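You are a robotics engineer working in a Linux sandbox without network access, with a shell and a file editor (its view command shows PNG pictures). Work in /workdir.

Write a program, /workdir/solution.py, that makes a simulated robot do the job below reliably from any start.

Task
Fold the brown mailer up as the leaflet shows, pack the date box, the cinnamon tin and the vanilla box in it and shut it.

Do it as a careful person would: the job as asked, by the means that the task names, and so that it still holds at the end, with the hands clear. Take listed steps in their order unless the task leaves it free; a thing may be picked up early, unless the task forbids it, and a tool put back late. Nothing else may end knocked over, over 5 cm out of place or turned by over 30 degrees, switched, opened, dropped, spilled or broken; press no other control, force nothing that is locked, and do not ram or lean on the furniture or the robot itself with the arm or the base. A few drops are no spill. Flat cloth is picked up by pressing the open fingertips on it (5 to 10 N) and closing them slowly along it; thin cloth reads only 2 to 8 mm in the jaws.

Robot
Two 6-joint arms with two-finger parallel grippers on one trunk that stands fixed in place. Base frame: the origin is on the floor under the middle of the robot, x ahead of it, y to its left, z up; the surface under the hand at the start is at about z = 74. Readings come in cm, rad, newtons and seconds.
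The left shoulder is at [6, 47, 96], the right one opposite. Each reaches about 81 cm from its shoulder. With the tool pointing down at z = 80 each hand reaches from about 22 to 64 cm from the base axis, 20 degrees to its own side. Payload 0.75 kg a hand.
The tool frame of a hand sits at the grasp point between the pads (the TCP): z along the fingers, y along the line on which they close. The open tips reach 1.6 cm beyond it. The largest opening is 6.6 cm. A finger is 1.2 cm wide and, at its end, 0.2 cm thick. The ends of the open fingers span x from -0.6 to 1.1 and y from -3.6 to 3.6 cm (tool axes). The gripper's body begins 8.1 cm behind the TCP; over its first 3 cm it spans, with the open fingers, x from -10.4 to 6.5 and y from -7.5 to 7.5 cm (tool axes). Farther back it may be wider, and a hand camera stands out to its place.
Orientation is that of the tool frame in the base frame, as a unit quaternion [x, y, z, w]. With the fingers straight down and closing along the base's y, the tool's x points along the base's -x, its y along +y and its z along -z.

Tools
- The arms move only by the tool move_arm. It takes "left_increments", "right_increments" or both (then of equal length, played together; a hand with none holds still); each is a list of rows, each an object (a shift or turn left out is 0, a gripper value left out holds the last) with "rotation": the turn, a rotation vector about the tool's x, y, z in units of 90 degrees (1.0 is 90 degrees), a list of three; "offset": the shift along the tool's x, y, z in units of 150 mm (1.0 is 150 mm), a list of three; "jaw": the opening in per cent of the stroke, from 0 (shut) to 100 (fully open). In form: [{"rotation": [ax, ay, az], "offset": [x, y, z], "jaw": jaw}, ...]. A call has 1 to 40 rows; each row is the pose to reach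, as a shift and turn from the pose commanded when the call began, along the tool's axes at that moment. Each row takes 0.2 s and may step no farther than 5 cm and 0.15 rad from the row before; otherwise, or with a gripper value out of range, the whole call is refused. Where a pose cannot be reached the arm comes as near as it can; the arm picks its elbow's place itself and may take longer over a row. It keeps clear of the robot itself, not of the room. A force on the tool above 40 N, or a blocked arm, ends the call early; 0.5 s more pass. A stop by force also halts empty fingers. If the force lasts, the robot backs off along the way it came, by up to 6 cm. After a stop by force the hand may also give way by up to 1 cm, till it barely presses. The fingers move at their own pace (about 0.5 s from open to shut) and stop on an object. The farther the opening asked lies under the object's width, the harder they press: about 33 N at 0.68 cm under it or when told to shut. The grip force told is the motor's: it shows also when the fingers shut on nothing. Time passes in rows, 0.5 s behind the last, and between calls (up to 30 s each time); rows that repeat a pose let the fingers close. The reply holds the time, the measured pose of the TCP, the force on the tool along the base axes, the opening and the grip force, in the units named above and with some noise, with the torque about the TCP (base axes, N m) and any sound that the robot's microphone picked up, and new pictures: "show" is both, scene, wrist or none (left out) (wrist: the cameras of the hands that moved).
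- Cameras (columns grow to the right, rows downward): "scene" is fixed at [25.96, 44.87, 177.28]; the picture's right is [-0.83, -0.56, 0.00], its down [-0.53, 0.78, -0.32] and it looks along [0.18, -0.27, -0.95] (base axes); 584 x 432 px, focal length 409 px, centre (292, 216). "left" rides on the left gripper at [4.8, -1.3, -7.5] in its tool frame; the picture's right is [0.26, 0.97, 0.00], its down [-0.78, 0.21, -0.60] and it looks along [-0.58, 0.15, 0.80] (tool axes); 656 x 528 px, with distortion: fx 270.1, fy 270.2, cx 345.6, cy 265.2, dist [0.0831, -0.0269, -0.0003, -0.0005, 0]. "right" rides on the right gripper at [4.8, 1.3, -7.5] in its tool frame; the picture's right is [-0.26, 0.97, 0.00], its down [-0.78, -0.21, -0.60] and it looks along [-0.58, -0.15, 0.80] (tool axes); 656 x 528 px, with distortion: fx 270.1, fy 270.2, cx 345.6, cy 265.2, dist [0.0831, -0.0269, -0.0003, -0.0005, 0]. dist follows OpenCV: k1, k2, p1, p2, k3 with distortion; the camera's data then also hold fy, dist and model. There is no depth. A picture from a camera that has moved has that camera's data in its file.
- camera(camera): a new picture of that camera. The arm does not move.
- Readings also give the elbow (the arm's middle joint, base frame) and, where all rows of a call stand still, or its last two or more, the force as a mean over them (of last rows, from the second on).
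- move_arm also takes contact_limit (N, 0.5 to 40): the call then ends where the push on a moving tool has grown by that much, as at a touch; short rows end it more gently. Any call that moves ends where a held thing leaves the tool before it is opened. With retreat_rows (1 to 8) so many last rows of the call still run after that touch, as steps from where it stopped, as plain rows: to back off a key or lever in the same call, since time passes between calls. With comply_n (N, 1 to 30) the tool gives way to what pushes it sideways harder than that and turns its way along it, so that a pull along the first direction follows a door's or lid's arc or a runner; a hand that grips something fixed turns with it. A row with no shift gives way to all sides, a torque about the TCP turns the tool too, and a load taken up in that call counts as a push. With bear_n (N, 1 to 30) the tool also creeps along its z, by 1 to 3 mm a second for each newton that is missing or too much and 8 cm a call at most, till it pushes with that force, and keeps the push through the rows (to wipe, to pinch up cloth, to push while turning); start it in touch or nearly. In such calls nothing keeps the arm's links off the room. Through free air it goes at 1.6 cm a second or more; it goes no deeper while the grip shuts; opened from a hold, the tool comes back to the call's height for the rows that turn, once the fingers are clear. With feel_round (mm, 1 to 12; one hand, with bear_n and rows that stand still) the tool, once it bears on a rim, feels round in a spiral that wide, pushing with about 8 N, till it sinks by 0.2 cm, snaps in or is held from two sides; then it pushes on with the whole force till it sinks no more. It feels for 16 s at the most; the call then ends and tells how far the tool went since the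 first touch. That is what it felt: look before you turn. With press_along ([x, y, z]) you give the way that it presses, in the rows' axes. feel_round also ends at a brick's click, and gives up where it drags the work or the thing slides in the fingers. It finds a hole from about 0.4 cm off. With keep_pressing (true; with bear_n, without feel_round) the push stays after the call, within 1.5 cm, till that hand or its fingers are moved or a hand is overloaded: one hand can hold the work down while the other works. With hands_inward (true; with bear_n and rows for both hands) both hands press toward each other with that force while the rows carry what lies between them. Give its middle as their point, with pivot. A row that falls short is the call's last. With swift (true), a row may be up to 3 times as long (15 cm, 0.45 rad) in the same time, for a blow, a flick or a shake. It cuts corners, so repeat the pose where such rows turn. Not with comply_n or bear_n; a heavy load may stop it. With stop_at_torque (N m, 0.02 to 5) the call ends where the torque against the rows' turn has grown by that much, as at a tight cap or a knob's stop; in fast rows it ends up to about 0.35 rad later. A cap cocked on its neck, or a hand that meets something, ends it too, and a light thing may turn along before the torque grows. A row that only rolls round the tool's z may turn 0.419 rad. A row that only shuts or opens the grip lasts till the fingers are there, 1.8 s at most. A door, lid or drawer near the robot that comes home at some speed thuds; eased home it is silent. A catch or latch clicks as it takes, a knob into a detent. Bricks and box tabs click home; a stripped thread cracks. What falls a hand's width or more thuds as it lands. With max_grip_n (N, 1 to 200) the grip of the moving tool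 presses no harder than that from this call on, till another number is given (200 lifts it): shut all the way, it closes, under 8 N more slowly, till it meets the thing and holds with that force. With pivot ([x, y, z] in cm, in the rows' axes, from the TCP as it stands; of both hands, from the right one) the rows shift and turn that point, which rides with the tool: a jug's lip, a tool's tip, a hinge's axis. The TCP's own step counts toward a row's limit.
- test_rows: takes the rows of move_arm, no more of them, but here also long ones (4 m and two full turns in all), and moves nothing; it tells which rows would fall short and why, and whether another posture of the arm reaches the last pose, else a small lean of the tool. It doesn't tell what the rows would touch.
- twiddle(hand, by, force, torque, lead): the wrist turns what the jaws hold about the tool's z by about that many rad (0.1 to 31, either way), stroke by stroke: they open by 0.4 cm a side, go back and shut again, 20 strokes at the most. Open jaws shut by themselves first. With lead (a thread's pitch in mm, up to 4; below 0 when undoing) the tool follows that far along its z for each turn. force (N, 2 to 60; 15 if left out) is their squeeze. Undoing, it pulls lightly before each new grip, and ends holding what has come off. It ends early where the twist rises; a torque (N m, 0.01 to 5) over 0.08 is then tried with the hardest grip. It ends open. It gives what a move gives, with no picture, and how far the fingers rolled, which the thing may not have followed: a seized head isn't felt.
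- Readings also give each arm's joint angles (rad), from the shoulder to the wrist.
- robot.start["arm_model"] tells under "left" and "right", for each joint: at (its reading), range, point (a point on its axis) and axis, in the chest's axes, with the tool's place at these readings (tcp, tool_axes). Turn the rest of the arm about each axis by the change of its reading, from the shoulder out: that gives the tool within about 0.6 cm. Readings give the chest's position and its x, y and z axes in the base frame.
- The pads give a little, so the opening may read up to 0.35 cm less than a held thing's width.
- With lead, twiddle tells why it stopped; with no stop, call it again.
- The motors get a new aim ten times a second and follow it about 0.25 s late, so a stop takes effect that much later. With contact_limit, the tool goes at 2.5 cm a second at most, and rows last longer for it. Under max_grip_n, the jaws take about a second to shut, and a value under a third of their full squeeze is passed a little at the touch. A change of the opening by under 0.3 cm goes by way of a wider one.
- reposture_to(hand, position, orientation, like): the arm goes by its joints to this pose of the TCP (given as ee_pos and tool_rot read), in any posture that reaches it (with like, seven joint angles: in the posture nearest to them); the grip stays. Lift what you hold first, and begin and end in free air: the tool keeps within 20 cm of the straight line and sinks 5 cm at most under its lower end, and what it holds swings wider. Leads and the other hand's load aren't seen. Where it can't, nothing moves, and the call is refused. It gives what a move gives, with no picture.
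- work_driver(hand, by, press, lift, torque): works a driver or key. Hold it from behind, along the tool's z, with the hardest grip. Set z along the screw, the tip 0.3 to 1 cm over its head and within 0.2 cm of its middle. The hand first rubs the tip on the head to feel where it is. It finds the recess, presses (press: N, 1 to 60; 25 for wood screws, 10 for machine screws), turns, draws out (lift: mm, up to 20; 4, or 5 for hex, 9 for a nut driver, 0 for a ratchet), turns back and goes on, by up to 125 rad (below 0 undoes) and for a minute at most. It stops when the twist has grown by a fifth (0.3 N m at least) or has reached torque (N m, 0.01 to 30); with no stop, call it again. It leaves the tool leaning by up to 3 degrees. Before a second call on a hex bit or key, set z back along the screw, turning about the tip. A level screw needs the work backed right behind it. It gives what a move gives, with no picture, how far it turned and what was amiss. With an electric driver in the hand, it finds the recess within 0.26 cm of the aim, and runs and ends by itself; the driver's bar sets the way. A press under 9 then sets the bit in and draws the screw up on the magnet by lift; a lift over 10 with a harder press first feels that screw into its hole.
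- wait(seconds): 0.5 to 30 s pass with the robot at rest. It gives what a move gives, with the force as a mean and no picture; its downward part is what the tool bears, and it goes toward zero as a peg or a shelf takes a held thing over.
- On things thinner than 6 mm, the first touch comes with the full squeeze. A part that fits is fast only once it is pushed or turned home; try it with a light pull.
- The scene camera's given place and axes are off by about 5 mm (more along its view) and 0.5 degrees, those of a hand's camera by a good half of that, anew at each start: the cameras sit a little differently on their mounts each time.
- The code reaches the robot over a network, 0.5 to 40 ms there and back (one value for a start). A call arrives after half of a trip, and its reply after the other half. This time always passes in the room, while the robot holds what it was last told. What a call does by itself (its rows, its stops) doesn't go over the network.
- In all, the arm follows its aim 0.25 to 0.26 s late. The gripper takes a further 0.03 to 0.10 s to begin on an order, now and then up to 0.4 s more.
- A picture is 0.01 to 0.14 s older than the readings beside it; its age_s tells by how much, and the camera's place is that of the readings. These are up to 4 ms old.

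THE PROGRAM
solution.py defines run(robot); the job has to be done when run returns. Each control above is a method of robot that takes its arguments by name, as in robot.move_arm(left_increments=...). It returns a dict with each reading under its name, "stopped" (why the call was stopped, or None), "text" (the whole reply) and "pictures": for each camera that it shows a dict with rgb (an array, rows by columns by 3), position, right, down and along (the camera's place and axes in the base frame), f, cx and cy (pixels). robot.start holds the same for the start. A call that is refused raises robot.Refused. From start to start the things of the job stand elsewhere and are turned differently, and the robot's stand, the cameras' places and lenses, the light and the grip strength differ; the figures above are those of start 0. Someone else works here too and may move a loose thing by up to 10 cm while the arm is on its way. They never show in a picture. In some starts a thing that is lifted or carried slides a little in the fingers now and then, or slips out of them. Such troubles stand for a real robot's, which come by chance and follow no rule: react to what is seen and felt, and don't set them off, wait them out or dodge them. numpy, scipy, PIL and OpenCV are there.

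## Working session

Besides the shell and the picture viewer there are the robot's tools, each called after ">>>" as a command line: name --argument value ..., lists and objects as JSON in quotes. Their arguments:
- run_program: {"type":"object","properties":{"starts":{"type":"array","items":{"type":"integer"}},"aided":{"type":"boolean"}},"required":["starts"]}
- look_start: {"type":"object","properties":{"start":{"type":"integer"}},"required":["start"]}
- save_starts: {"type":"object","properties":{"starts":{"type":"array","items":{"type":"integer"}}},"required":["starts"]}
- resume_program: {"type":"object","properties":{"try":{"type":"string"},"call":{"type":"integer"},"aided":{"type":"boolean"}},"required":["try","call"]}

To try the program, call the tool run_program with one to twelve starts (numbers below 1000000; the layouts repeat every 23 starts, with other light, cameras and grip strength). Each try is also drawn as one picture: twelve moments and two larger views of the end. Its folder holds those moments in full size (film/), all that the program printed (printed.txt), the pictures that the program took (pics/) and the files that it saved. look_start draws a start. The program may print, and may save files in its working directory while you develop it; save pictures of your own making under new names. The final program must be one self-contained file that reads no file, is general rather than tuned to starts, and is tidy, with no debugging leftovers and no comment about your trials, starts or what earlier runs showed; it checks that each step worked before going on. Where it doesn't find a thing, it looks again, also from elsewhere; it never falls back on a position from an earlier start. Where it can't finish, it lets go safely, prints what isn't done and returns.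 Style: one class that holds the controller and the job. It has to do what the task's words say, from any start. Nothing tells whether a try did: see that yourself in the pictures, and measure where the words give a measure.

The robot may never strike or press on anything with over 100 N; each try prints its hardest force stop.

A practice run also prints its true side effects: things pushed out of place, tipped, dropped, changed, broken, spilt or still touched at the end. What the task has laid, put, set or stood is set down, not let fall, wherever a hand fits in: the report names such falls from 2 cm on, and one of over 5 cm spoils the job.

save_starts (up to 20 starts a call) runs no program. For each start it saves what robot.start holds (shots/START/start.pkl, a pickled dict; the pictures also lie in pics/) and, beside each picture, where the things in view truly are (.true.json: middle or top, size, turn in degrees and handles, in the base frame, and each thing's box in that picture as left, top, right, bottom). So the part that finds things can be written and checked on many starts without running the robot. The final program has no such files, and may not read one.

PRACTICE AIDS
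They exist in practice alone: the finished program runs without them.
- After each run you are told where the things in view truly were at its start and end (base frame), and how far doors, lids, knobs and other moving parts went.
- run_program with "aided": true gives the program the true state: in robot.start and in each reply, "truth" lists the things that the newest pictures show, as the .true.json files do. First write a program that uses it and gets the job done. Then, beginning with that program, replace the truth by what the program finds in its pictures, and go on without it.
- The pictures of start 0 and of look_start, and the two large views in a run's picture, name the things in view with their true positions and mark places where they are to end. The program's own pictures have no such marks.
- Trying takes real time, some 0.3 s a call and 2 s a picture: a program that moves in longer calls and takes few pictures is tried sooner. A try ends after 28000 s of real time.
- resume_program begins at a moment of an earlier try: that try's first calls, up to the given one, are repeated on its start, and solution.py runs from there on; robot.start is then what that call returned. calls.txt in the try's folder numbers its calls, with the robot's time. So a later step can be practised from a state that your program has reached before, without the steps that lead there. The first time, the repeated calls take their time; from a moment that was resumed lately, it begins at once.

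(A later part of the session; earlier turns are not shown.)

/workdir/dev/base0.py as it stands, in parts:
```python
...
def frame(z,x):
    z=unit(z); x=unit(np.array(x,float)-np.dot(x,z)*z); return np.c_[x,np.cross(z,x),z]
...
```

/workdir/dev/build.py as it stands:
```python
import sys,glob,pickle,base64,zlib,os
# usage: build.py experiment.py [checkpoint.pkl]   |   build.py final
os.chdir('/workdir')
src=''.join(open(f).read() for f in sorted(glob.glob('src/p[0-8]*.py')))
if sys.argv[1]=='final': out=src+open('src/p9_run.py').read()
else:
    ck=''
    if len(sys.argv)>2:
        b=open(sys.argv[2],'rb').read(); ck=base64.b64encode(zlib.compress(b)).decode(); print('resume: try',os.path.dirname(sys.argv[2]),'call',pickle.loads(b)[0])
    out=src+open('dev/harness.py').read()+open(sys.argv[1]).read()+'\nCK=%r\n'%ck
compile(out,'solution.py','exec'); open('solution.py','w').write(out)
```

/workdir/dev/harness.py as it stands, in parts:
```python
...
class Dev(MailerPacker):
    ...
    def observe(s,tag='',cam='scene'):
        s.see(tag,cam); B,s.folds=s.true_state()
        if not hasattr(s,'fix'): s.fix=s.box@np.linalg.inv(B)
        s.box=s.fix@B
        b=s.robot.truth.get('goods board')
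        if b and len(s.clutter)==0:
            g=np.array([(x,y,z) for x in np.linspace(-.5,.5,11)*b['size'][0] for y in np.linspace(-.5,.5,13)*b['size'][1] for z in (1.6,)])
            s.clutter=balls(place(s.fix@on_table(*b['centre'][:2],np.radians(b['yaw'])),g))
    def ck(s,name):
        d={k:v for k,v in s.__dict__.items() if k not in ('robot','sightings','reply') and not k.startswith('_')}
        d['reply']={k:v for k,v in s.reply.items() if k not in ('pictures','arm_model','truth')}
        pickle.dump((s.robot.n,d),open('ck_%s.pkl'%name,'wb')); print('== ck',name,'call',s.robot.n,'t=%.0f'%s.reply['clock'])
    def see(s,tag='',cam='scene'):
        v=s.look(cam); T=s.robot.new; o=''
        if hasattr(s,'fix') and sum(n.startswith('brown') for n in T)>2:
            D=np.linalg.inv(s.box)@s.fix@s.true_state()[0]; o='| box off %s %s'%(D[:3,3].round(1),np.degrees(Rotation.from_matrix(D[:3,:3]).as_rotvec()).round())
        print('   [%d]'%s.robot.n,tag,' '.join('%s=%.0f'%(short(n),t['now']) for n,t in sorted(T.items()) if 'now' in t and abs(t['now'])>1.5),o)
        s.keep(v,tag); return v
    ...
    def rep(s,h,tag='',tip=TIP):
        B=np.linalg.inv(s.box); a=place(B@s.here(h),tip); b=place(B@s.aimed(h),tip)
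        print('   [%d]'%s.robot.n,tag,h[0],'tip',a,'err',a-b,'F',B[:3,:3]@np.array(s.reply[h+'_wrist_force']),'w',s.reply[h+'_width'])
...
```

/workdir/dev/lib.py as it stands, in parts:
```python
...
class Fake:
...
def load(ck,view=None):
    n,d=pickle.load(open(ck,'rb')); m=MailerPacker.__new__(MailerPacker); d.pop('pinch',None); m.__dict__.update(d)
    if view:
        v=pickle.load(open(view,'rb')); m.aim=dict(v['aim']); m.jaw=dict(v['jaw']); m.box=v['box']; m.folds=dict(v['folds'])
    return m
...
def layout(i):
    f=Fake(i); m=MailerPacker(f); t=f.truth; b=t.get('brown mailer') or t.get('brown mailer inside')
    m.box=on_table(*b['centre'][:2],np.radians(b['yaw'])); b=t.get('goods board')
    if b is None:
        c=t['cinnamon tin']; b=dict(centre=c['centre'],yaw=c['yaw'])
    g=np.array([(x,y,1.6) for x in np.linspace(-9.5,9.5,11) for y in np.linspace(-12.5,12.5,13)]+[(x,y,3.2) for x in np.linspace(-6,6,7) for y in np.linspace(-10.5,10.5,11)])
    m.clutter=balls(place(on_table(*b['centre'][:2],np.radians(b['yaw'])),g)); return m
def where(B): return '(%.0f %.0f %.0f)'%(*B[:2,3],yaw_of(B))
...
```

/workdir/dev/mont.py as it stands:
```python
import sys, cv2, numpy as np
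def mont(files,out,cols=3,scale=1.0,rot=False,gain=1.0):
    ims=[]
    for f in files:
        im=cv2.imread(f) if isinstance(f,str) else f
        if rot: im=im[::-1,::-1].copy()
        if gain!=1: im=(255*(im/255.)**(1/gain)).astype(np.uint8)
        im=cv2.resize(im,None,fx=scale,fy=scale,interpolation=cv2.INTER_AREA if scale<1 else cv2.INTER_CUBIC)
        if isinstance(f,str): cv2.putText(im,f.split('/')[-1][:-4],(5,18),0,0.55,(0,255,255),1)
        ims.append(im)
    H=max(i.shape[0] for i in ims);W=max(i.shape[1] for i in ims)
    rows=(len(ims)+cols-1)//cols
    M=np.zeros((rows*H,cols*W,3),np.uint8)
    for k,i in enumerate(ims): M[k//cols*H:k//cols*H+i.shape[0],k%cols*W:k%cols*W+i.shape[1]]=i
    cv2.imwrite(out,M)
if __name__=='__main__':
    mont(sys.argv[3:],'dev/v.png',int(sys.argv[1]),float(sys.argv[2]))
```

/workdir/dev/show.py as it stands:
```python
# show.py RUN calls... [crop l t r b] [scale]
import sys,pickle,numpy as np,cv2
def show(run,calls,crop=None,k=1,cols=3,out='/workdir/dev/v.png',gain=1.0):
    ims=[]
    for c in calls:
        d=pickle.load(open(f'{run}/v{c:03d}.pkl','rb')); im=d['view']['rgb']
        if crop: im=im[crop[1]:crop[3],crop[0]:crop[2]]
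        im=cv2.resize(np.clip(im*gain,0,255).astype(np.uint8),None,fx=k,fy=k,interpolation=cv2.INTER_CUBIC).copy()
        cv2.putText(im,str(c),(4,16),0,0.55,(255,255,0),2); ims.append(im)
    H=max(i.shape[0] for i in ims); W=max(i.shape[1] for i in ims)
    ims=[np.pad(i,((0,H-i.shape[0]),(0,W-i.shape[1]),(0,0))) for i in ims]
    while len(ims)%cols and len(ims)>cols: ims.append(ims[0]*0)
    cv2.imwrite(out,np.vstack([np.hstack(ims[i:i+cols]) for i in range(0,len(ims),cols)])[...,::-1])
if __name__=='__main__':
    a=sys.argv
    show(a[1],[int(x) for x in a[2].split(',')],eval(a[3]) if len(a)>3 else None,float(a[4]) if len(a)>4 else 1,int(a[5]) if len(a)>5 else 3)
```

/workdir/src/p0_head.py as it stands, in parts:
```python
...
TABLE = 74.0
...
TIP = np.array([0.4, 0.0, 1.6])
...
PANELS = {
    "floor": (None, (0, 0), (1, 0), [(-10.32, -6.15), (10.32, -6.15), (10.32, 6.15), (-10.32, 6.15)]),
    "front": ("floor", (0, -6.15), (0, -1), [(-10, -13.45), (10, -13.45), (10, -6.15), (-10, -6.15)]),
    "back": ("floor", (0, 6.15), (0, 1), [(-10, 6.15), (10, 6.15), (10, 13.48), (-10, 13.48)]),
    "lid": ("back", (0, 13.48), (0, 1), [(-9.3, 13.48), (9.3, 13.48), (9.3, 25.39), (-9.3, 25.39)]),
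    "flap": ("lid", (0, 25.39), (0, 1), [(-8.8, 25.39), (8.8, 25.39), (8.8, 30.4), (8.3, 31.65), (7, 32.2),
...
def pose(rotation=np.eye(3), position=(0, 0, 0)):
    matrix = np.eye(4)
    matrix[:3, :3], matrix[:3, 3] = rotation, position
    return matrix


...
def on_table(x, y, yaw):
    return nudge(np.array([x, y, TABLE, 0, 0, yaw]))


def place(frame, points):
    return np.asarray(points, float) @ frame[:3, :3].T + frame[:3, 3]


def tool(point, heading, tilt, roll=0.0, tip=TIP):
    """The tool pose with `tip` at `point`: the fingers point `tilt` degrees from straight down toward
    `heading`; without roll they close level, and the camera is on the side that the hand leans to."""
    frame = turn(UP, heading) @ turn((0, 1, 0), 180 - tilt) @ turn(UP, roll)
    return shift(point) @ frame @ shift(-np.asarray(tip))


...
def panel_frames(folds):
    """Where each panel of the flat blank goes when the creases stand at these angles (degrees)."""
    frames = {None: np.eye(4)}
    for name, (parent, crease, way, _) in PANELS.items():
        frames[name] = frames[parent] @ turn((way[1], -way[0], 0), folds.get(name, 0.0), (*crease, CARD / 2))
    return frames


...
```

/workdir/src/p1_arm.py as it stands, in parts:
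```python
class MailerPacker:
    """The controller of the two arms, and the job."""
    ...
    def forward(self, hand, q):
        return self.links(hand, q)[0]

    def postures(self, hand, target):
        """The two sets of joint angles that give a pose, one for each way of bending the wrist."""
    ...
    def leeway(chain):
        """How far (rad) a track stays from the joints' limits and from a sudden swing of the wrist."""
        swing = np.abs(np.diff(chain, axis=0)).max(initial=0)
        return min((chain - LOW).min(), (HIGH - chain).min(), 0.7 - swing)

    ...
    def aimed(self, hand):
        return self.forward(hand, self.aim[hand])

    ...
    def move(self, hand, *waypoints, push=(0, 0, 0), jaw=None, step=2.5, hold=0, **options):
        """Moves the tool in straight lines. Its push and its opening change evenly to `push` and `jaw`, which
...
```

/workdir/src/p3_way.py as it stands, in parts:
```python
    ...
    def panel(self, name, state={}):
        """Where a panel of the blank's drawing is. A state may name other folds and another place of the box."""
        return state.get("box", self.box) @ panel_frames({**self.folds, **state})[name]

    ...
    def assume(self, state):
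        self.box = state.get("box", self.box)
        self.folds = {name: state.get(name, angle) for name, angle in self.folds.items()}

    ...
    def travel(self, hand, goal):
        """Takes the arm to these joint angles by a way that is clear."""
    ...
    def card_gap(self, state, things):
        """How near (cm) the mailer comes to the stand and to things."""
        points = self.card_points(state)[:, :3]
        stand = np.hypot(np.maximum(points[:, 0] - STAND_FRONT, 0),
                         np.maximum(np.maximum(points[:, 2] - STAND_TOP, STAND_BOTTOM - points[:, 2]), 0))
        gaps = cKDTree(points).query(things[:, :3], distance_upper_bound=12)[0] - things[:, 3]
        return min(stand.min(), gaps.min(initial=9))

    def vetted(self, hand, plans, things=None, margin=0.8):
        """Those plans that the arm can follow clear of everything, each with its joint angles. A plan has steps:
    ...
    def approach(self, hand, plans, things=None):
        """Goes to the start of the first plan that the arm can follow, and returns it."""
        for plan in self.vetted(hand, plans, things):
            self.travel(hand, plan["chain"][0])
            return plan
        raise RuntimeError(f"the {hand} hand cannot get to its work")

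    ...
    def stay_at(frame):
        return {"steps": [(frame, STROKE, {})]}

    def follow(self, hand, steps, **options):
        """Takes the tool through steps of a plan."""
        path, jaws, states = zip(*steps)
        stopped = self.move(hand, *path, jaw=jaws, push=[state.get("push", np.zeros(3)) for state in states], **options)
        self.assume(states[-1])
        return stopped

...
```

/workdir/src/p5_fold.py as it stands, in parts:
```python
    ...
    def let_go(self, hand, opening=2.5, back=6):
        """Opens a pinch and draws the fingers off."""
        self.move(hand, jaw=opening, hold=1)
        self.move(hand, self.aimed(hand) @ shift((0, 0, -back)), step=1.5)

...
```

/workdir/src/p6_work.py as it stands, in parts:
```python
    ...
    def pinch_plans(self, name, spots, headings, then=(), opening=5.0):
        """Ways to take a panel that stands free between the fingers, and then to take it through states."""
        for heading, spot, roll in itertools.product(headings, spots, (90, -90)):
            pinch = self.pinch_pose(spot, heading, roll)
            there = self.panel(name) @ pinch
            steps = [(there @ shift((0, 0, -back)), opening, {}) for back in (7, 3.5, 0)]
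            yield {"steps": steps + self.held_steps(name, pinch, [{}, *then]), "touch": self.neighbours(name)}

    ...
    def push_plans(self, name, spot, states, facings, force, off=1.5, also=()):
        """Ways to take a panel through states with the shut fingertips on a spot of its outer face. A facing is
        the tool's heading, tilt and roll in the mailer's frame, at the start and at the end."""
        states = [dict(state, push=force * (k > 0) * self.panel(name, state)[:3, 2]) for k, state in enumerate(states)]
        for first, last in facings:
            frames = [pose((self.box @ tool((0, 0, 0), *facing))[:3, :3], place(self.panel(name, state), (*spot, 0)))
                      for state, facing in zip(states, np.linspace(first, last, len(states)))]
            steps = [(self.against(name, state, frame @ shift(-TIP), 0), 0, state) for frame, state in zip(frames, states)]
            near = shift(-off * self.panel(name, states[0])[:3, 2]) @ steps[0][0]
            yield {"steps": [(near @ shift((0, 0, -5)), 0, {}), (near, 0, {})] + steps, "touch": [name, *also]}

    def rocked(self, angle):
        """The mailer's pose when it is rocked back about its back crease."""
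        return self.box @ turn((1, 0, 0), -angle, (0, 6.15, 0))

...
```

View /workdir/start0/pics/000_scene.png

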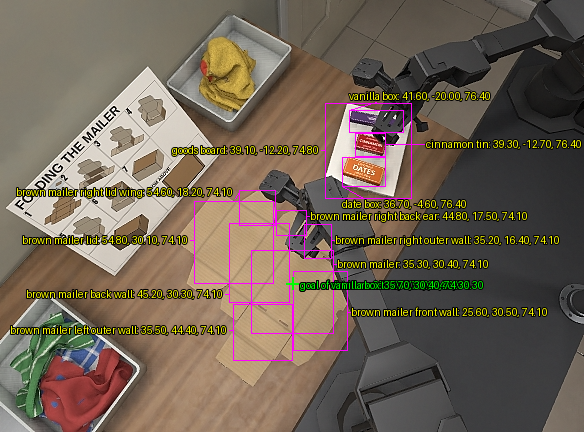

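```bash
cd /workdir; cat runs/037_start1/printed.txt; python3 dev/show.py runs/037_start1 203,207,211,217,223,231 None 0.75 3
```

```text
   [203] sprung back=69 front=89 Lbackear=95 Lfrontear=102 Louter=42 Rbackear=-4 | box off [ 0.2 -0.3 -0. ] [-0. -0.  1.]
== ck sprung call 203 t=293
   [206] up l tip [-14.37  -0.96  12.7 ] err [0.39 0.04 0.03] F [-0.82 -2.08 -0.4 ] w 6.58
   [207]  front=89 Lbackear=95 Lfrontear=102 Linner=5 Louter=88 Ltop=5 Rbackear=-4 | box off [-0.1  0.   0. ] [ 0.  0. -0.]
   [210] roll 30 l tip [-9.5  -0.88 10.38] err [-0.09  0.12  0.04] F [-2.51 -2.23  3.  ] w 6.57
   [211]  back=69 front=89 Lbackear=97 Lfrontear=102 Linner=13 Louter=91 Ltop=45 Rbackear=-5 | box off [-0.1  0.   0. ] [-0.  0. -0.]
   [212] roll 40 l tip [-8.81 -0.85  8.95] err [-0.05  0.15  0.12] F [-1.45  1.68  3.6 ] w 6.59
   [213]  back=69 front=89 Lbackear=100 Lfrontear=102 Linner=21 Louter=91 Ltop=56 Rbackear=-5 | box off [-0.1  0.  -0. ] [-0.  0. -0.]
   [214] roll 50 l tip [-8.75 -0.85  7.39] err [-0.1   0.15  0.19] F [-1.13  2.61  5.8 ] w 6.59
   [215]  back=68 front=88 Lbackear=98 Lfrontear=102 Linner=50 Louter=91 Ltop=48 Rbackear=-5 | box off [-0.1  0.   0. ] [-0.  0.  0.]
   [216] roll 60 l tip [-8.77 -0.9   5.93] err [-0.05  0.1   0.29] F [-0.52 -0.85  7.4 ] w 5.87
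   [217]  back=68 front=88 Lbackear=94 Lfrontear=102 Linner=85 Louter=91 Ltop=33 Rbackear=-5 | box off [-0.1  0.  -0. ] [ 0. -0.  0.]
   [218] roll 70 l tip [-8.3  -0.76  5.38] err [0.58 0.24 1.05] F [-0.41 -6.46 23.5 ] w 4.46
   [219]  back=68 front=88 Lbackear=93 Lfrontear=102 Linner=100 Louter=91 Ltop=25 Rbackear=-5 | box off [-0.1  0.   0. ] [-0.  0.  0.]
   [220] STOPPED stopped in row 3 (left hand): the force on the tool passed its limit at 46 N (the readings are from after the stop); the commanded pose is now the measured one
   [220] roll 80 l tip [-8.41 -0.73  5.31] err [0. 0. 0.] F [-2.02 -0.98  4.8 ] w 4.19
   [221]  back=68 front=88 Lbackear=91 Lfrontear=102 Linner=107 Louter=90 Ltop=20 Rbackear=-5 | box off [-0.1  0.   0. ] [-0.  0. -0.]
   [222] STOPPED stopped in row 5 (left hand): the force on the tool passed its limit at 49 N (the readings are from after the stop); the commanded pose is now the measured one
   [222] roll 90 l tip [-8.48 -0.53  5.24] err [0. 0. 0.] F [-1.46 -0.43  5.5 ] w 4.17
   [223]  back=69 front=88 Lbackear=89 Lfrontear=102 Linner=108 Louter=90 Ltop=19 Rbackear=-5 | box off [-0.   0.3  0. ] [-0. -0. -0.]
   [224] shut l tip [-8.46 -0.55  5.31] err [ 0.02 -0.02  0.07] F [ 0.71 -1.14  2.  ] w 4.17
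   [225]  back=69 front=88 Lbackear=89 Lfrontear=102 Linner=108 Louter=90 Ltop=19 Rbackear=-5 | box off [-0.   0.3  0. ] [-0.  0. -0.]
   [226]  back=69 front=88 Lbackear=89 Lfrontear=102 Linner=108 Louter=90 Ltop=19 Rbackear=-5 | box off [-0.   0.3  0. ] [-0.  0. -0.]
== ck squeezed call 226 t=314
   [228] STOPPED stopped in row 5 (left hand): the held thing left the tool; the commanded pose is now the measured one
   [229]  back=69 front=88 Lbackear=90 Lfrontear=102 Linner=66 Louter=89 Ltop=29 Rbackear=-5 | box off [-0.2  0.2  0.2] [-0.  1.  0.]
   [231] after back=69 front=88 Lbackear=90 Lfrontear=102 Linner=61 Louter=51 Rbackear=-5 | box off [-0.2  0.2  0.2] [-0.  1.  0.]
== ck rolled call 231 t=318
```

View /workdir/dev/v.png

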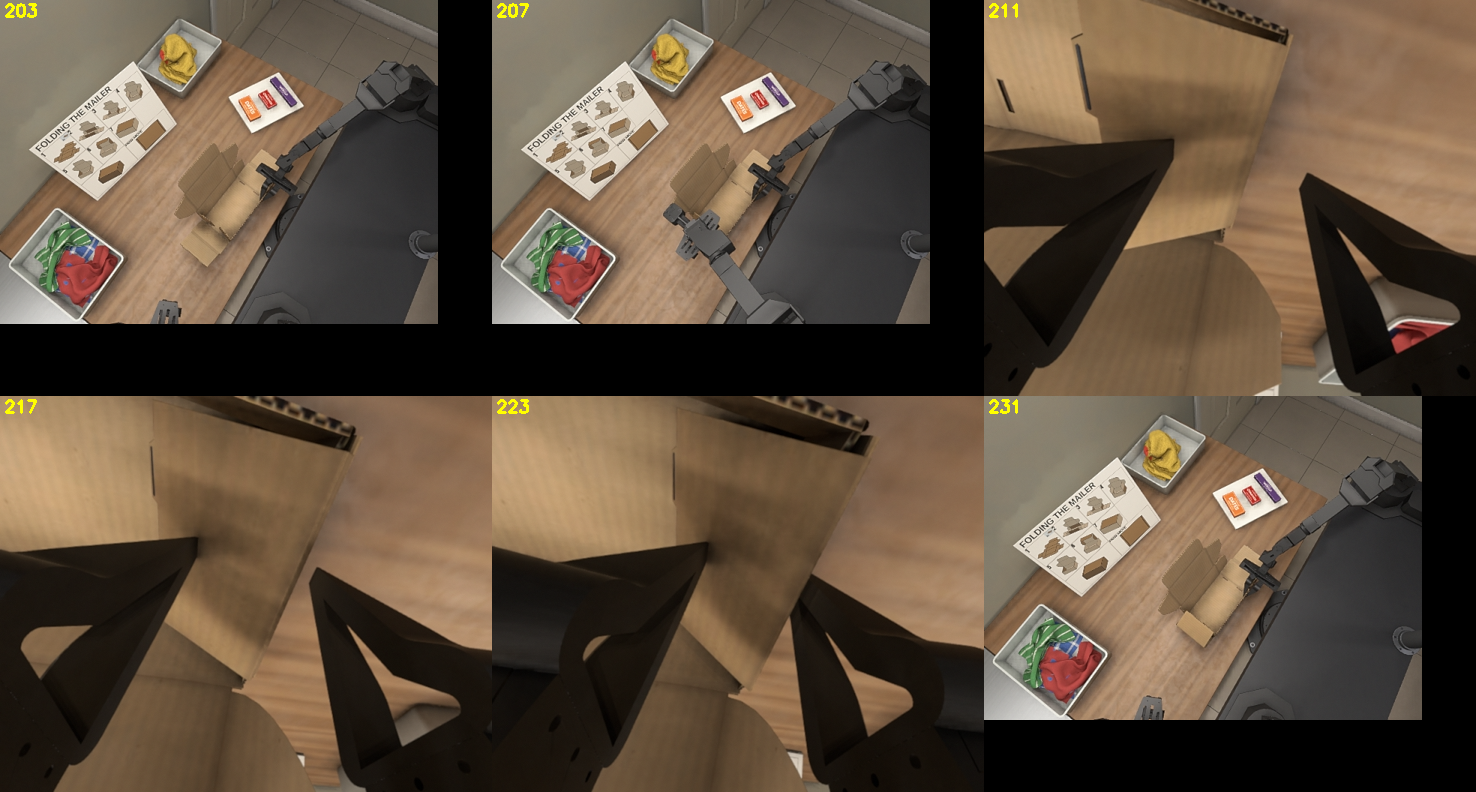

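```bash
cd /workdir; cat > dev/e15.py <<'E'
def experiment(m):
    E='left back ear'; m.observe('start'); S0=m.aimed('left')
    fac=[((h,t,r),)*2 for t in (50,55,60) for h in (195,180,210) for r in (0,-90,90)]
    K=m.approach('right',m.push_plans('lid',(8.3,15.5),[{'back':a} for a in (m.folds['back'],m.folds['back']+1)],fac,also=['right wing']))
    m.move('right',jaw=0); m.follow('right',K['steps'][1:4],step=1,hold=1); m.rep('right','touch'); m.see()
    m.let_go('left',4,6); m.observe('kept'); m.ck('kept')
    a0=m.folds['back']; A=np.linspace(a0,176,9)
    st=[{'back':a,E:np.interp(a,(135,156,172),(-10,-55,-75)),'right back ear':np.interp(a,(135,156,172),(-10,-55,-75))} for a in A]
    P=next(m.vetted('left',m.push_plans('back',(-2,12.3),st,[((-60,25,r),(-60,5,r)) for r in (0,90,-90,180)],0,also=['lid']),margin=0.4))
    m.travel('left',P['chain'][0]); m.move('left',jaw=0); S=P['steps']; m.follow('left',S[1:3],step=1,hold=1); m.rep('left','touch')
    for (p,j,s) in S[3:]:
        f=np.interp(s['back'],(a0,140,176),(6,10,24))
        m.follow('left',[(p,j,dict(s,push=f*m.panel('back',s)[:3,2]))],step=0.6,hold=1); m.rep('left','%.0f'%s['back']); m.see()
    m.robot.wait(seconds=14); m.see(); m.ck('hard')
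    m.follow('left',[(p,j,dict(s,push=np.zeros(3))) for p,j,s in S[:-1][::-1]],step=1,hold=1); m.observe('back on keeper'); m.ck('kept2')
E
cd dev; python3 - <<'E'
from lib import *
m=load('../runs/033_start1/ck_pressed.pkl'); print(where(m.box),{k:round(v) for k,v in m.folds.items() if v})
E
cd ..; python3 dev/build.py dev/e15.py runs/033_start1/ck_pressed.pkl; grep -n "def push_plans" -A3 src/p6_work.py | head -3
```

```text
(40 26 -115) {'back': 138, 'left back ear': -17}
resume: try runs/033_start1 call 122
39:    def push_plans(self, name, spot, states, facings, force, off=1.5, also=()):
40-        """Ways to take a panel through states with the shut fingertips on a spot of its outer face. A facing is
41-        the tool's heading, tilt and roll in the mailer's frame, at the start and at the end."""
```

>>> resume_program --try "runs/033_start1" --call 122 --aided true

```text
start 1: the program ran to its end; ended at 158 s after 1 calls; force stops 0; side effects: kit box left back ear is still touched; picture: runs/038_start1/film.png
truly, at the start (base frame, cm): brown mailer middle [34.6, 19.7, 74.1], turned -80.0 degrees; date box middle [52.7, -15.7, 76.4], turned 149.0 degrees; brown mailer inside top [35.0, 19.8, 74.3], turned -80.0 degrees; cinnamon tin middle [48.8, -23.3, 76.4], turned 153.0 degrees; vanilla box middle [45.2, -30.1, 76.4], turned 156.0 degrees; brown mailer right inner wall middle [38.5, -1.8, 74.1], turned to 0.0 degrees (shut 90.0, open 0.0); brown mailer right wall top middle [37.8, 2.0, 74.1], turned to 0.0 degrees (shut 90.0, open 0.0); brown mailer right outer wall middle [37.1, 6.0, 74.1], turned to -0.0 degrees (shut 90.0, open 0.0); brown mailer front wall middle [25.0, 18.0, 74.1], turned to 0.0 degrees (shut 90.0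, open 0.0); brown mailer right front ear middle [27.4, 5.4, 74.1], turned to -0.0 degrees (shut 90.0, open 0.0); goods board middle [49.0, -22.8, 74.8], turned 152.0 degrees; brown mailer back wall middle [44.2, 21.5, 74.1], turned to -0.0 degrees (shut 90.0, open 0.0); brown mailer right back ear middle [46.4, 8.9, 74.1], turned to 0.0 degrees (shut 90.0, open 0.0); brown mailer left front ear middle [22.8, 30.5, 74.1], turned to -0.0 degrees (shut 90.0, open 0.0); brown mailer left outer wall middle [32.1, 33.5, 74.1], turned to 0.0 degrees (shut 90.0, open 0.0); brown mailer left back ear middle [41.8, 34.0, 74.1], turned to 0.0 degrees (shut 90.0, open 0.0)
truly, at the end (base frame, cm): brown mailer middle [39.5, 27.0, 74.2], turned -121.0 degrees; date box middle [52.7, -15.7, 76.4], turned 149.0 degrees; brown mailer inside top [39.8, 26.8, 74.4], turned -121.0 degrees; cinnamon tin middle [48.8, -23.3, 76.4], turned 153.0 degrees; vanilla box middle [45.2, -30.1, 76.4], turned 156.0 degrees; brown mailer left back ear middle [49.5, 35.8, 77.1], turned to -12.8 degrees (shut 90.0, open 0.0); brown mailer left outer wall middle [46.8, 39.0, 74.2], turned to 0.4 degrees (shut 90.0, open 0.0); brown mailer left lid wing middle [42.6, 39.1, 83.3], turned to 0.0 degrees (shut 90.0, open 0.0); brown mailer left wall top middle [48.8, 42.4, 74.3], turned to 0.0 degrees (shut 90.0, open 0.0); brown mailer left inner wall middle [50.9, 45.8, 74.3], turned to -0.0 degrees (shut 90.0, open 0.0); brown mailer back wall middle [42.5, 25.2, 76.8], turned to 135.7 degrees (shut 90.0, open 0.0); brown mailer left front ear middle [37.9, 43.0, 74.2], turned to 1.0 degrees (shut 90.0, open 0.0); brown mailer lid middle [36.4, 28.9, 83.3], turned to 2.2 degrees (shut 90.0, open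 0.0); brown mailer front wall middle [31.1, 32.1, 74.2], turned to 0.9 degrees (shut 90.0, open 0.0); brown mailer tuck flap middle [30.5, 32.5, 89.5], turned to 0.0 degrees (shut 90.0, open 0.0); brown mailer right back ear middle [36.2, 14.2, 76.9], turned to -7.0 degrees (shut 90.0, open 0.0)
truly, parts that move: brown mailer right inner wall turns from 90 (shut) to 0 (open) degrees: 0 at the start, 0 to 0 on the way, 0 at the end; brown mailer right wall top turns from 90 (shut) to 0 (open) degrees: 0 at the start, 0 to 0.4 on the way, 0.4 at the end; brown mailer right outer wall turns from 90 (shut) to 0 (open) degrees: -0 at the start, -0 to 0.2 on the way, 0.2 at the end; brown mailer front wall turns from 90 (shut) to 0 (open) degrees: 0 at the start, 0 to 0.9 on the way, 0.9 at the end; brown mailer right front ear turns from 90 (shut) to 0 (open) degrees: -0 at the start, -0 to -0 on the way, -0 at the end; brown mailer back wall turns from 90 (shut) to 0 (open) degrees: -0 at the start, -0.2 to 144.3 on the way, 135.7 at the end; brown mailer right back ear turns from 90 (shut) to 0 (open) degrees: 0 at the start, -18.5 to 1.2 on the way, -7 at the end; brown mailer left front ear turns from 90 (shut) to 0 (open) degrees: -0 at the start, -0 to 1.2 on the way, 1 at the end
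   [123] start back=136 Lbackear=-13 lid=2 Rbackear=-7 | box off [-0.7 -1.4  0.1] [ 0.  0. -6.]
  File "solution.py", line 1022, in run
    try: experiment(m)
         ~~~~~~~~~~^^^
  File "solution.py", line 1028, in experiment
    K=m.approach('right',m.push_plans('lid',(8.3,15.5),[{'back':a} for a in (m.folds['back'],m.folds['back']+1)],fac,also=['right wing']))
                         ~~~~~~~~~~~~^^^^^^^^^^^^^^^^^^^^^^^^^^^^^^^^^^^^^^^^^^^^^^^^^^^^^^^^^^^^^^^^^^^^^^^^^^^^^^^^^^^^^^^^^^^^^^^^^^^^
TypeError: MailerPacker.push_plans() missing 1 required positional argument: 'force'
```

```bash
cd /workdir; sed -i "s/,fac,also=\['right wing'\]))/,fac,0,also=['right wing']))/" dev/e15.py
cat >> dev/lib.py <<'E'
class Dry(MailerPacker):
    """offline stand-in: plays nothing, the arm is where it is aimed"""
    def play(s,h,orders,options): return None
    def swing(s,h,g): s.aim[h]=g; s.sent[h]=s.forward(h,g)
    def joints(s,h): return s.aim[h] if hasattr(s,'aim') else MailerPacker.joints(s,h)
    def rep(s,h,tag='',tip=None): print('rep',h,tag)
    def see(s,tag='',cam=''): pass
    def observe(s,tag='',cam=''): print('observe',tag)
    def ck(s,n): print('ck',n)
    note=rep
class Mute:
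    def wait(s,**k): pass
def dry(exp,ck,view=None,prep=None):
    m=load(ck,view); m.__class__=Dry; m.robot=Mute(); g=dict(globals()); exec(open(exp).read(),g)
    if prep: prep(m)
    g['experiment'](m); return m
E
cd dev; python3 - <<'E'
from lib import *
def prep(m): m.box=on_table(39.5,27,np.radians(-121)); m.folds['back']=136
dry('e15.py','../runs/033_start1/ck_pressed.pkl',prep=prep)
E
```

```text
observe start
rep right touch
observe kept
ck kept
rep left touch
rep left 142
rep left 147
rep left 152
rep left 156
rep left 161
rep left 166
rep left 171
rep left 176
ck hard
observe back on keeper
ck kept2
```

```bash
cd /workdir; python3 dev/build.py dev/e15.py runs/033_start1/ck_pressed.pkl
```

```text
resume: try runs/033_start1 call 122
```

>>> resume_program --try "runs/033_start1" --call 122 --aided true

```text
start 1: the program ran to its end; ended at 207 s after 36 calls; force stops 2, the hardest at 48 N; side effects: kit box right dust is still touched; picture: runs/039_start1/film.png
truly, at the start (base frame, cm): brown mailer middle [34.6, 19.7, 74.1], turned -80.0 degrees; date box middle [52.7, -15.7, 76.4], turned 149.0 degrees; brown mailer inside top [35.0, 19.8, 74.3], turned -80.0 degrees; cinnamon tin middle [48.8, -23.3, 76.4], turned 153.0 degrees; vanilla box middle [45.2, -30.1, 76.4], turned 156.0 degrees; brown mailer right inner wall middle [38.5, -1.8, 74.1], turned to 0.0 degrees (shut 90.0, open 0.0); brown mailer right wall top middle [37.8, 2.0, 74.1], turned to 0.0 degrees (shut 90.0, open 0.0); brown mailer right outer wall middle [37.1, 6.0, 74.1], turned to -0.0 degrees (shut 90.0, open 0.0); brown mailer front wall middle [25.0, 18.0, 74.1], turned to 0.0 degrees (shut 90.0, open 0.0); brown mailer right front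 ear middle [27.4, 5.4, 74.1], turned to -0.0 degrees (shut 90.0, open 0.0); goods board middle [49.0, -22.8, 74.8], turned 152.0 degrees; brown mailer back wall middle [44.2, 21.5, 74.1], turned to -0.0 degrees (shut 90.0, open 0.0); brown mailer right back ear middle [46.4, 8.9, 74.1], turned to 0.0 degrees (shut 90.0, open 0.0); brown mailer left front ear middle [22.8, 30.5, 74.1], turned to -0.0 degrees (shut 90.0, open 0.0); brown mailer left outer wall middle [32.1, 33.5, 74.1], turned to 0.0 degrees (shut 90.0, open 0.0); brown mailer left back ear middle [41.8, 34.0, 74.1], turned to 0.0 degrees (shut 90.0, open 0.0)
truly, at the end (base frame, cm): brown mailer middle [35.0, 29.9, 74.1], turned -128.0 degrees; date box middle [52.7, -15.7, 76.4], turned 149.0 degrees; cinnamon tin middle [48.8, -23.3, 76.4], turned 153.0 degrees; vanilla box middle [45.2, -30.1, 76.4], turned 156.0 degrees; brown mailer right back ear middle [31.6, 16.5, 77.7], turned to -14.5 degrees (shut 90.0, open 0.0); brown mailer right lid wing middle [28.9, 19.6, 86.6], turned to 1.6 degrees (shut 90.0, open 0.0); brown mailer lid middle [36.3, 28.9, 86.7], turned to 1.0 degrees (shut 90.0, open 0.0); brown mailer back wall middle [38.9, 26.9, 77.6], turned to 109.3 degrees (shut 90.0, open 0.0); brown mailer right outer wall middle [26.4, 19.0, 74.1], turned to -0.0 degrees (shut 90.0, open 0.0); brown mailer left lid wing middle [43.7, 38.3, 86.7], turned to 0.1 degrees (shut 90.0, open 0.0); brown mailer right wall top middle [23.9, 15.8, 74.2], turned to 0.3 degrees (shut 90.0, open 0.0); brown mailer left back ear middle [47.2, 36.5, 77.7], turned to -11.6 degrees (shut 90.0, open 0.0); brown mailer tuck flap middle [33.8, 30.9, 95.4], turned to 0.0 degrees (shut 90.0, open 0.0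); brown mailer right inner wall middle [21.5, 12.8, 74.2], turned to -0.1 degrees (shut 90.0, open 0.0); brown mailer right front ear middle [19.5, 25.9, 74.2], turned to 0.7 degrees (shut 90.0, open 0.0); brown mailer front wall middle [27.4, 36.0, 74.2], turned to 0.7 degrees (shut 90.0, open 0.0)
truly, parts that move: brown mailer right inner wall turns from 90 (shut) to 0 (open) degrees: 0 at the start, -0.1 to 0 on the way, -0.1 at the end; brown mailer right wall top turns from 90 (shut) to 0 (open) degrees: 0 at the start, 0 to 0.4 on the way, 0.3 at the end; brown mailer right outer wall turns from 90 (shut) to 0 (open) degrees: -0 at the start, -0 to 0.2 on the way, -0 at the end; brown mailer front wall turns from 90 (shut) to 0 (open) degrees: 0 at the start, 0 to 0.9 on the way, 0.7 at the end; brown mailer right front ear turns from 90 (shut) to 0 (open) degrees: -0 at the start, -0 to 0.8 on the way, 0.7 at the end; brown mailer back wall turns from 90 (shut) to 0 (open) degrees: -0 at the start, -0 to 149.7 on the way, 109.3 at the end; brown mailer right back ear turns from 90 (shut) to 0 (open) degrees: 0 at the start, -34.5 to 0 on the way, -14.5 at the end; brown mailer left front ear turns from 90 (shut) to 0 (open) degrees: -0 at the start, -0 to 1 on the way, 1 at the end
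   [123] start back=136 Lbackear=-13 lid=2 Rbackear=-7 | box off [-0.7 -1.4  0.1] [ 0. -0. -6.]
   [127] touch r tip [ 8.26 -0.37  6.96] err [-0.04  0.02  0.09] F [5.64 0.71 1.5 ] w 0.0
   [128]  back=136 Lbackear=-13 lid=2 Rbackear=-7 | box off [ 0.  -0.1 -0. ] [-0. -0. -0.]
   [131] kept back=119 Lbackear=-2 | box off [ 0.3 -2.  -0. ] [-1.  0. -8.]
== ck kept call 131 t=167
   [138] touch l tip [-1.84  3.67  5.61] err [ 0.16  0.13 -0.13] F [-0.49  4.75 -0.49] w 0.02
   [139] 126 l tip [-1.98  2.09  4.66] err [ 0.02 -0.76 -0.69] F [-0.86  3.29  0.11] w 0.02
   [140]  back=130 Lbackear=-2 Rbackear=-7 | box off [-0.2 -0.9 -0. ] [ 0. -0. -0.]
   [141] 133 l tip [-2.07  1.41  4.19] err [-0.07 -0.8  -0.7 ] F [-0.27  4.79  2.31] w 0.02
   [142]  back=137 Lbackear=-3 Rbackear=-7 | box off [-0.2 -1.1  0. ] [ 0. -0. -0.]
   [143] 140 l tip [-2.09  1.1   3.98] err [-0.09 -0.53 -0.36] F [-1.39  5.04  5.91] w 0.02
   [144]  back=140 Lbackear=-7 Rbackear=-9 | box off [-0.2 -1.2 -0. ] [ 0. -0. -0.]
   [145] 148 l tip [-2.05  0.81  3.66] err [-0.05 -0.32 -0.06] F [-1.39  5.67  9.71] w 0.02
   [146]  back=144 Lbackear=-15 Rbackear=-15 | box off [-0.3 -1.2  0. ] [ 0. -0.  0.]
   [147] 155 l tip [-2.06  0.64  3.39] err [-0.06 -0.07  0.36] F [ 0.25  5.83 17.11] w 0.02
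   [148]  back=147 Lbackear=-22 Rbackear=-22 | box off [-0.3 -1.2  0. ] [ 0. -0.  0.]
   [149] 162 l tip [-2.07  0.43  3.1 ] err [-0.07  0.05  0.79] F [ 1.24  2.5  29.11] w 0.02
   [150]  back=150 Lbackear=-29 Rbackear=-29 | box off [-0.3 -1.2  0. ] [ 0. -0.  0.]
   [151] STOPPED stopped in row 3 (left hand): the force on the tool passed its limit at 47 N (the readings are from after the stop); the commanded pose is now the measured one
   [151] 169 l tip [-2.01  0.43  3.09] err [0. 0. 0.] F [ 0.64 -1.29  3.7 ] w 0.02
   [152]  back=148 Lbackear=-34 Rbackear=-34 | box off [ 0.  -1.8 -0. ] [ 0. -0.  1.]
   [153] STOPPED stopped in row 5 (left hand): the force on the tool passed its limit at 48 N (the readings are from after the stop); the commanded pose is now the measured one
   [153] 176 l tip [-2.13  1.18  2.58] err [0. 0. 0.] F [-0.93  0.66  5.2 ] w 0.02
   [154]  back=148 Lbackear=-34 Rbackear=-33 | box off [ 0.  -1.8  0. ] [ 0. -0.  1.]
   [156]  back=146 Lbackear=-26 Rbackear=-26 | box off [ 0.  -1.8 -0. ] [-0. -0.  1.]
== ck hard call 156 t=188
   [158] back on keeper back=109 Lbackear=-12 Rbackear=-14 Rwing=2 | box off [ 0.  -3.3 -0. ] [ 0. -0.  1.]
== ck kept2 call 158 t=207
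```

```bash
cd /workdir
cd dev; python3 - <<'E'
from lib import *
import cv2
im=np.full((900,900,3),255,np.uint8)
def px(p): return np.int32(np.c_[450-np.asarray(p)[...,1]*6, 800-np.asarray(p)[...,0]*8*0.75])
for i in range(23):
    f=Fake(i); t=f.truth; b=t.get('goods board'); mm=t.get('brown mailer') or t.get('brown mailer inside')
    s='%2d mailer %5.1f %5.1f %5.0f'%(i,*mm['centre'][:2],mm['yaw'])
    if b:
        C=place(on_table(*b['centre'][:2],np.radians(b['yaw'])),[(x*b['size'][0]/2,y*b['size'][1]/2,0) for x,y in ((1,1),(1,-1),(-1,-1),(-1,1))])[:,:2]
        o=np.argsort(-C[:,1]); s+=' board %5.1f %5.1f %4.0f  top corners %s %s'%(*b['centre'][:2],b['yaw'],C[o[0]].round(0),C[o[1]].round(0))
    s+=' | '+' '.join('%s(%.0f %.0f %.0f)'%(n[:4],*t[n]['centre'][:2],t[n]['yaw']) for n in ('date box','cinnamon tin','vanilla box') if n in t)
    print(s)
print([n for n in t if not n.startswith('brown')])
E
```

```text
 0 mailer  35.3  30.4   -91 board  39.1 -12.2 -162  top corners [44.  3.] [26. -3.] | date(37 -5 -166) cinn(39 -13 -162) vani(42 -20 -159)
 1 mailer  34.6  19.7   -80 board  49.0 -22.8  152  top corners [46. -7.] [ 63. -16.] | date(53 -16 149) cinn(49 -23 153) vani(45 -30 156)
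 2 mailer  39.7  22.7   -66 board  49.9 -25.4  -82  top corners [ 61. -14.] [ 36. -18.] | date(42 -26 -86) cinn(50 -25 -82) vani(58 -24 -79)
 3 mailer  27.9  23.3   -86 board  44.2 -25.7    0  top corners [ 54. -13.] [ 35. -13.] | date(44 -34 -3) cinn(44 -25 0) vani(44 -18 3)
 4 mailer  30.7  14.4   -74 | date(40 -32 -62) cinn(48 -28 -59) vani(54 -24 -56)
 5 mailer  36.3  28.6   -66 | date(60 -12 81) cinn(51 -12 84) vani(43 -11 87)
 6 mailer  40.2  24.0   -69 board  38.9 -16.4   95  top corners [51. -6.] [26. -8.] | date(47 -16 92) cinn(38 -16 96) vani(31 -17 99)
 7 mailer  27.4  32.5   -93 board  41.0 -13.1  167  top corners [35.  1.] [53. -3.] | date(43 -5 164) cinn(41 -14 167) vani(39 -21 170)
 8 mailer  32.4  17.5   -90 board  49.1 -29.5 -124  top corners [ 44. -15.] [ 65. -29.] | date(42 -25 -128) cinn(50 -30 -124) vani(56 -34 -121)
 9 mailer  38.4  31.9   -92 board  35.1 -13.4    0  top corners [45. -1.] [26. -1.] | date(35 -21 -4) cinn(35 -13 0) vani(35 -5 3)
10 mailer  44.5  27.1   -57 board  41.3 -20.0   58  top corners [36. -5.] [ 57. -19.] | date(48 -24 55) cinn(41 -20 59) vani(34 -16 62)
11 mailer  32.0  24.9   -60 board  43.4 -18.1 -117  top corners [37. -4.] [ 59. -15.] | date(36 -14 -120) cinn(44 -18 -117) vani(51 -22 -114)
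12 mailer  34.3  24.9   -87 board  40.2 -17.2   70  top corners [32. -4.] [ 55. -13.] | date(48 -20 67) cinn(40 -17 70) vani(32 -14 74)
13 mailer  38.0  10.7   -59 board  38.5 -36.9   76  top corners [ 29. -25.] [ 53. -31.] | date(46 -39 73) cinn(38 -37 76) vani(30 -35 79)
14 mailer  34.1  19.9   -79 board  44.3 -24.4  173  top corners [ 36. -11.] [ 55. -13.] | date(45 -16 170) cinn(44 -25 173) vani(43 -33 176)
15 mailer  44.4  27.6   -32 board  35.2 -17.3    1  top corners [44. -5.] [25. -5.] | date(35 -25 -2) cinn(35 -17 1) vani(35 -9 4)
16 mailer  34.4  32.0  -114 | date(35 -20 -46) cinn(40 -13 -42) vani(46 -8 -39)
17 mailer  38.0  22.5   -66 board  44.3 -23.4   18  top corners [49. -9.] [ 31. -14.] | date(47 -31 15) cinn(44 -23 18) vani(42 -16 21)
18 mailer  34.2  29.3   -57 board  47.4 -20.5 -179  top corners [57. -8.] [38. -8.] | date(47 -12 178) cinn(47 -21 -179) vani(48 -29 -176)
19 mailer  37.5  28.7   -90 board  44.0 -15.0  175  top corners [36. -2.] [55. -3.] | date(45 -7 172) cinn(44 -16 175) vani(43 -23 179)
20 mailer  41.3  29.7   -54 board  36.0 -17.9 -178  top corners [45. -5.] [26. -6.] | date(36 -10 178) cinn(36 -18 -178) vani(36 -26 -175)
21 mailer  49.8  30.7     6 board  38.7 -16.4  153  top corners [36. -1.] [ 53. -10.] | date(42 -9 150) cinn(38 -17 154) vani(35 -24 157)
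22 mailer  33.1  22.1   -86 board  51.0 -22.6  -51  top corners [55. -7.] [ 67. -22.] | date(45 -28 -55) cinn(51 -22 -51) vani(57 -17 -48)
['date box', 'cinnamon tin', 'vanilla box', 'goods board']
```

```bash
cd /workdir; python3 - <<'E'
import re
s=open('src/p6_work.py').read()
s=s.replace('''            frames = [pose((self.box @ tool((0, 0, 0), *facing))[:3, :3], place(self.panel(name, state), (*spot, 0)))''','''            frames = [pose((self.ground() @ tool((0, 0, 0), *facing))[:3, :3], place(self.panel(name, state), (*spot, 0)))''')
s=s.replace('''    def rocked(self, angle):''','''    def ground(self):
        """The frame of the panel that the mailer lies on: its floor or its back wall."""
        return max(self.box, self.panel("back"), key=lambda frame: frame[2, 2])

    @staticmethod
    def on_back(frame, angle):
        """The state of the mailer lying on its back wall, with the floor raised by an angle."""
        return {"back": angle, "box": frame @ np.linalg.inv(panel_frames({"back": angle})["back"])}

    def rocked(self, angle):''')
open('src/p6_work.py','w').write(s)
E
cd dev; cat > t3.py <<'E'
from lib import *
import itertools
m=layout(0); m.aim['left']=next(m.vetted('left',[m.stay_at(tool((32,60,TABLE+26),25,5))]))['chain'][0]; m.aim['right']=next(m.vetted('right',[m.stay_at(tool((32,-60,TABLE+26),-25,5))]))['chain'][0]
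park=dict(m.aim)
def best(h,plans,things=None,margin=0.6):
    for k,p in enumerate(plans):
        r=next(m.vetted(h,[p],things,margin),None)
        if r: return k,r
    return None,None
for x,y,yaw in [(28,28,-115),(30,27,-115),(32,27,-120),(30,28,-105),(28,28,-100),(34,26,-130),(32,26,-110),(34,24,-110)]:
    G=on_table(x,y,np.radians(yaw)); m.aim=dict(park); m.folds={n:0. for n in PANELS}; m.folds['left back ear']=60; m.assume(m.on_back(G,66))
    then=[dict(m.on_back(G,66+24*k),front=90*k) for k in np.linspace(0,1,8)[1:]]
    k,H=best('right',m.pinch_plans('front',[(6.8,-11)],[160,150,170],then))
    o='(%d %d %d) gap %.1f hold %s'%(x,y,yaw,m.card_gap({},m.clutter),k)
    if H:
        o+=' lee %.2f'%m.leeway(H['chain']); m.aim['right']=H['chain'][-1]; m.jaw['right']=0; m.assume(then[-1])
        fac=[((h,t0,r),(h,t1,r)) for h,t0,t1,r in itertools.product((-30,-40,-20),(65,),(35,50),(0,180,90,-90))]
        k,P=best('left',m.push_plans('left back ear',(-14.6,10.2),[{'left back ear':a} for a in np.linspace(60,152,7)],fac,2)); o+=' | back ear %s'%(k is not None and fac[k],); m.folds['left back ear']=90
        fac=[((h,t0,r),(h,t1,r)) for h,t0,t1,r in itertools.product((-30,-40,-20),(45,60),(85,78),(180,0,90,-90))]
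        k,P=best('left',m.push_plans('left front ear',(-14.6,-10.2),[{'left front ear':a} for a in np.linspace(0,152,9)],fac,2)); o+=' | front ear %s'%(k is not None and fac[k],); m.folds['left front ear']=90
    print(o)
E
python3 t3.py
```

```text
(28 28 -115) gap 1.2 hold None
(30 27 -115) gap 1.7 hold None
(32 27 -120) gap 1.5 hold None
(30 28 -105) gap 4.1 hold None
(28 28 -100) gap 4.1 hold None
(34 26 -130) gap 1.4 hold None
(32 26 -110) gap 2.5 hold None
(34 24 -110) gap 0.6 hold None
```

```bash
cd /workdir/dev; cat > t4.py <<'E'
exec(open('t3.py').read().split('for x,y,yaw')[0])
for x,y,yaw in [(30,28,-105),(32,26,-110)]:
    G=on_table(x,y,np.radians(yaw)); m.aim=dict(park); m.folds={n:0. for n in PANELS}; m.folds['left back ear']=60; m.assume(m.on_back(G,66))
    then=[dict(m.on_back(G,66+24*k),front=90*k) for k in np.linspace(0,1,8)[1:]]
    print(x,y,yaw,[round(m.card_gap(s,m.clutter),1) for s in then])
    why(m,'right',m.pinch_plans('front',[(6.8,-11)],[160,150,135],then))
E
python3 t4.py
```

```text
30 28 -105 [np.float64(4.1), np.float64(4.0), np.float64(4.0), np.float64(4.0), np.float64(4.0), np.float64(3.9), np.float64(3.9)]
  lee -0.36 step 10 joint 1 swing 1.06
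  lee -0.50 step 10 joint 1 swing 1.20
  lee -0.52 step 6 joint 5 swing 0.50
  lee -0.33 step 10 joint 1 swing 0.47
32 26 -110 [np.float64(2.5), np.float64(2.4), np.float64(2.4), np.float64(2.4), np.float64(2.3), np.float64(2.2), np.float64(2.2)]
  lee -0.36 step 10 joint 1 swing 1.06
  lee -0.34 step 10 joint 1 swing 0.49
```

```bash
cd /workdir/dev; cat > t4.py <<'E'
exec(open('t3.py').read().split('for x,y,yaw')[0])
G=on_table(30,28,np.radians(-105)); m.assume(m.on_back(G,66))
then=[dict(m.on_back(G,66+24*k),front=90*k) for k in np.linspace(0,1,8)[1:]]
for p in list(m.pinch_plans('front',[(6.8,-11)],[160],then))[:1]:
    for f,j,s in p['steps']: print(place(f,TIP),place(f,(0,0,-20)),f[:3,2],m.postures('right',f)[0])
E
python3 t4.py
```

```text
[24.8  15.54 92.  ] [16.76 -3.46 98.41] [ 0.38  0.87 -0.31] [ 1.33  0.6   1.67 -2.72  0.4  -0.78]
[26.12 18.59 90.91] [18.08 -0.41 97.32] [ 0.38  0.87 -0.31] [ 1.32  0.7   1.5  -2.69  0.34 -0.82]
[27.44 21.65 89.82] [19.4   2.65 96.22] [ 0.38  0.87 -0.31] [ 1.31  0.82  1.31 -2.61  0.27 -0.91]
[27.44 21.65 89.82] [19.4   2.65 96.22] [ 0.38  0.87 -0.31] [ 1.31  0.82  1.31 -2.61  0.27 -0.91]
[29.38 21.13 90.47] [23.18  1.63 97.42] [ 0.29  0.9  -0.34] [ 1.23  0.8   1.3   2.99  0.19 -0.01]
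[31.38 20.59 90.7 ] [27.1   0.58 97.63] [ 0.19  0.92 -0.34] [1.15 0.81 1.27 2.24 0.25 0.97]
[33.33 20.07 90.5 ] [30.89 -0.43 96.86] [ 0.1   0.94 -0.31] [1.08 0.85 1.22 1.98 0.39 1.47]
[35.14 19.58 89.9 ] [34.31 -1.35 95.19] [ 0.03  0.97 -0.26] [1.02 0.92 1.16 1.91 0.54 1.77]
[36.71 19.16 88.97] [37.13 -2.11 92.75] [-0.04  0.98 -0.18] [0.96 1.   1.08 1.93 0.68 2.01]
[37.97 18.83 87.79] [39.18 -2.65 89.75] [-0.07  0.99 -0.1 ] [0.93 1.09 1.   1.99 0.8  2.23]
[38.87 18.58 86.45] [40.35 -2.97 86.45] [-0.09  1.   -0.  ] [0.91 1.19 0.92 2.07 0.89 2.43]
```

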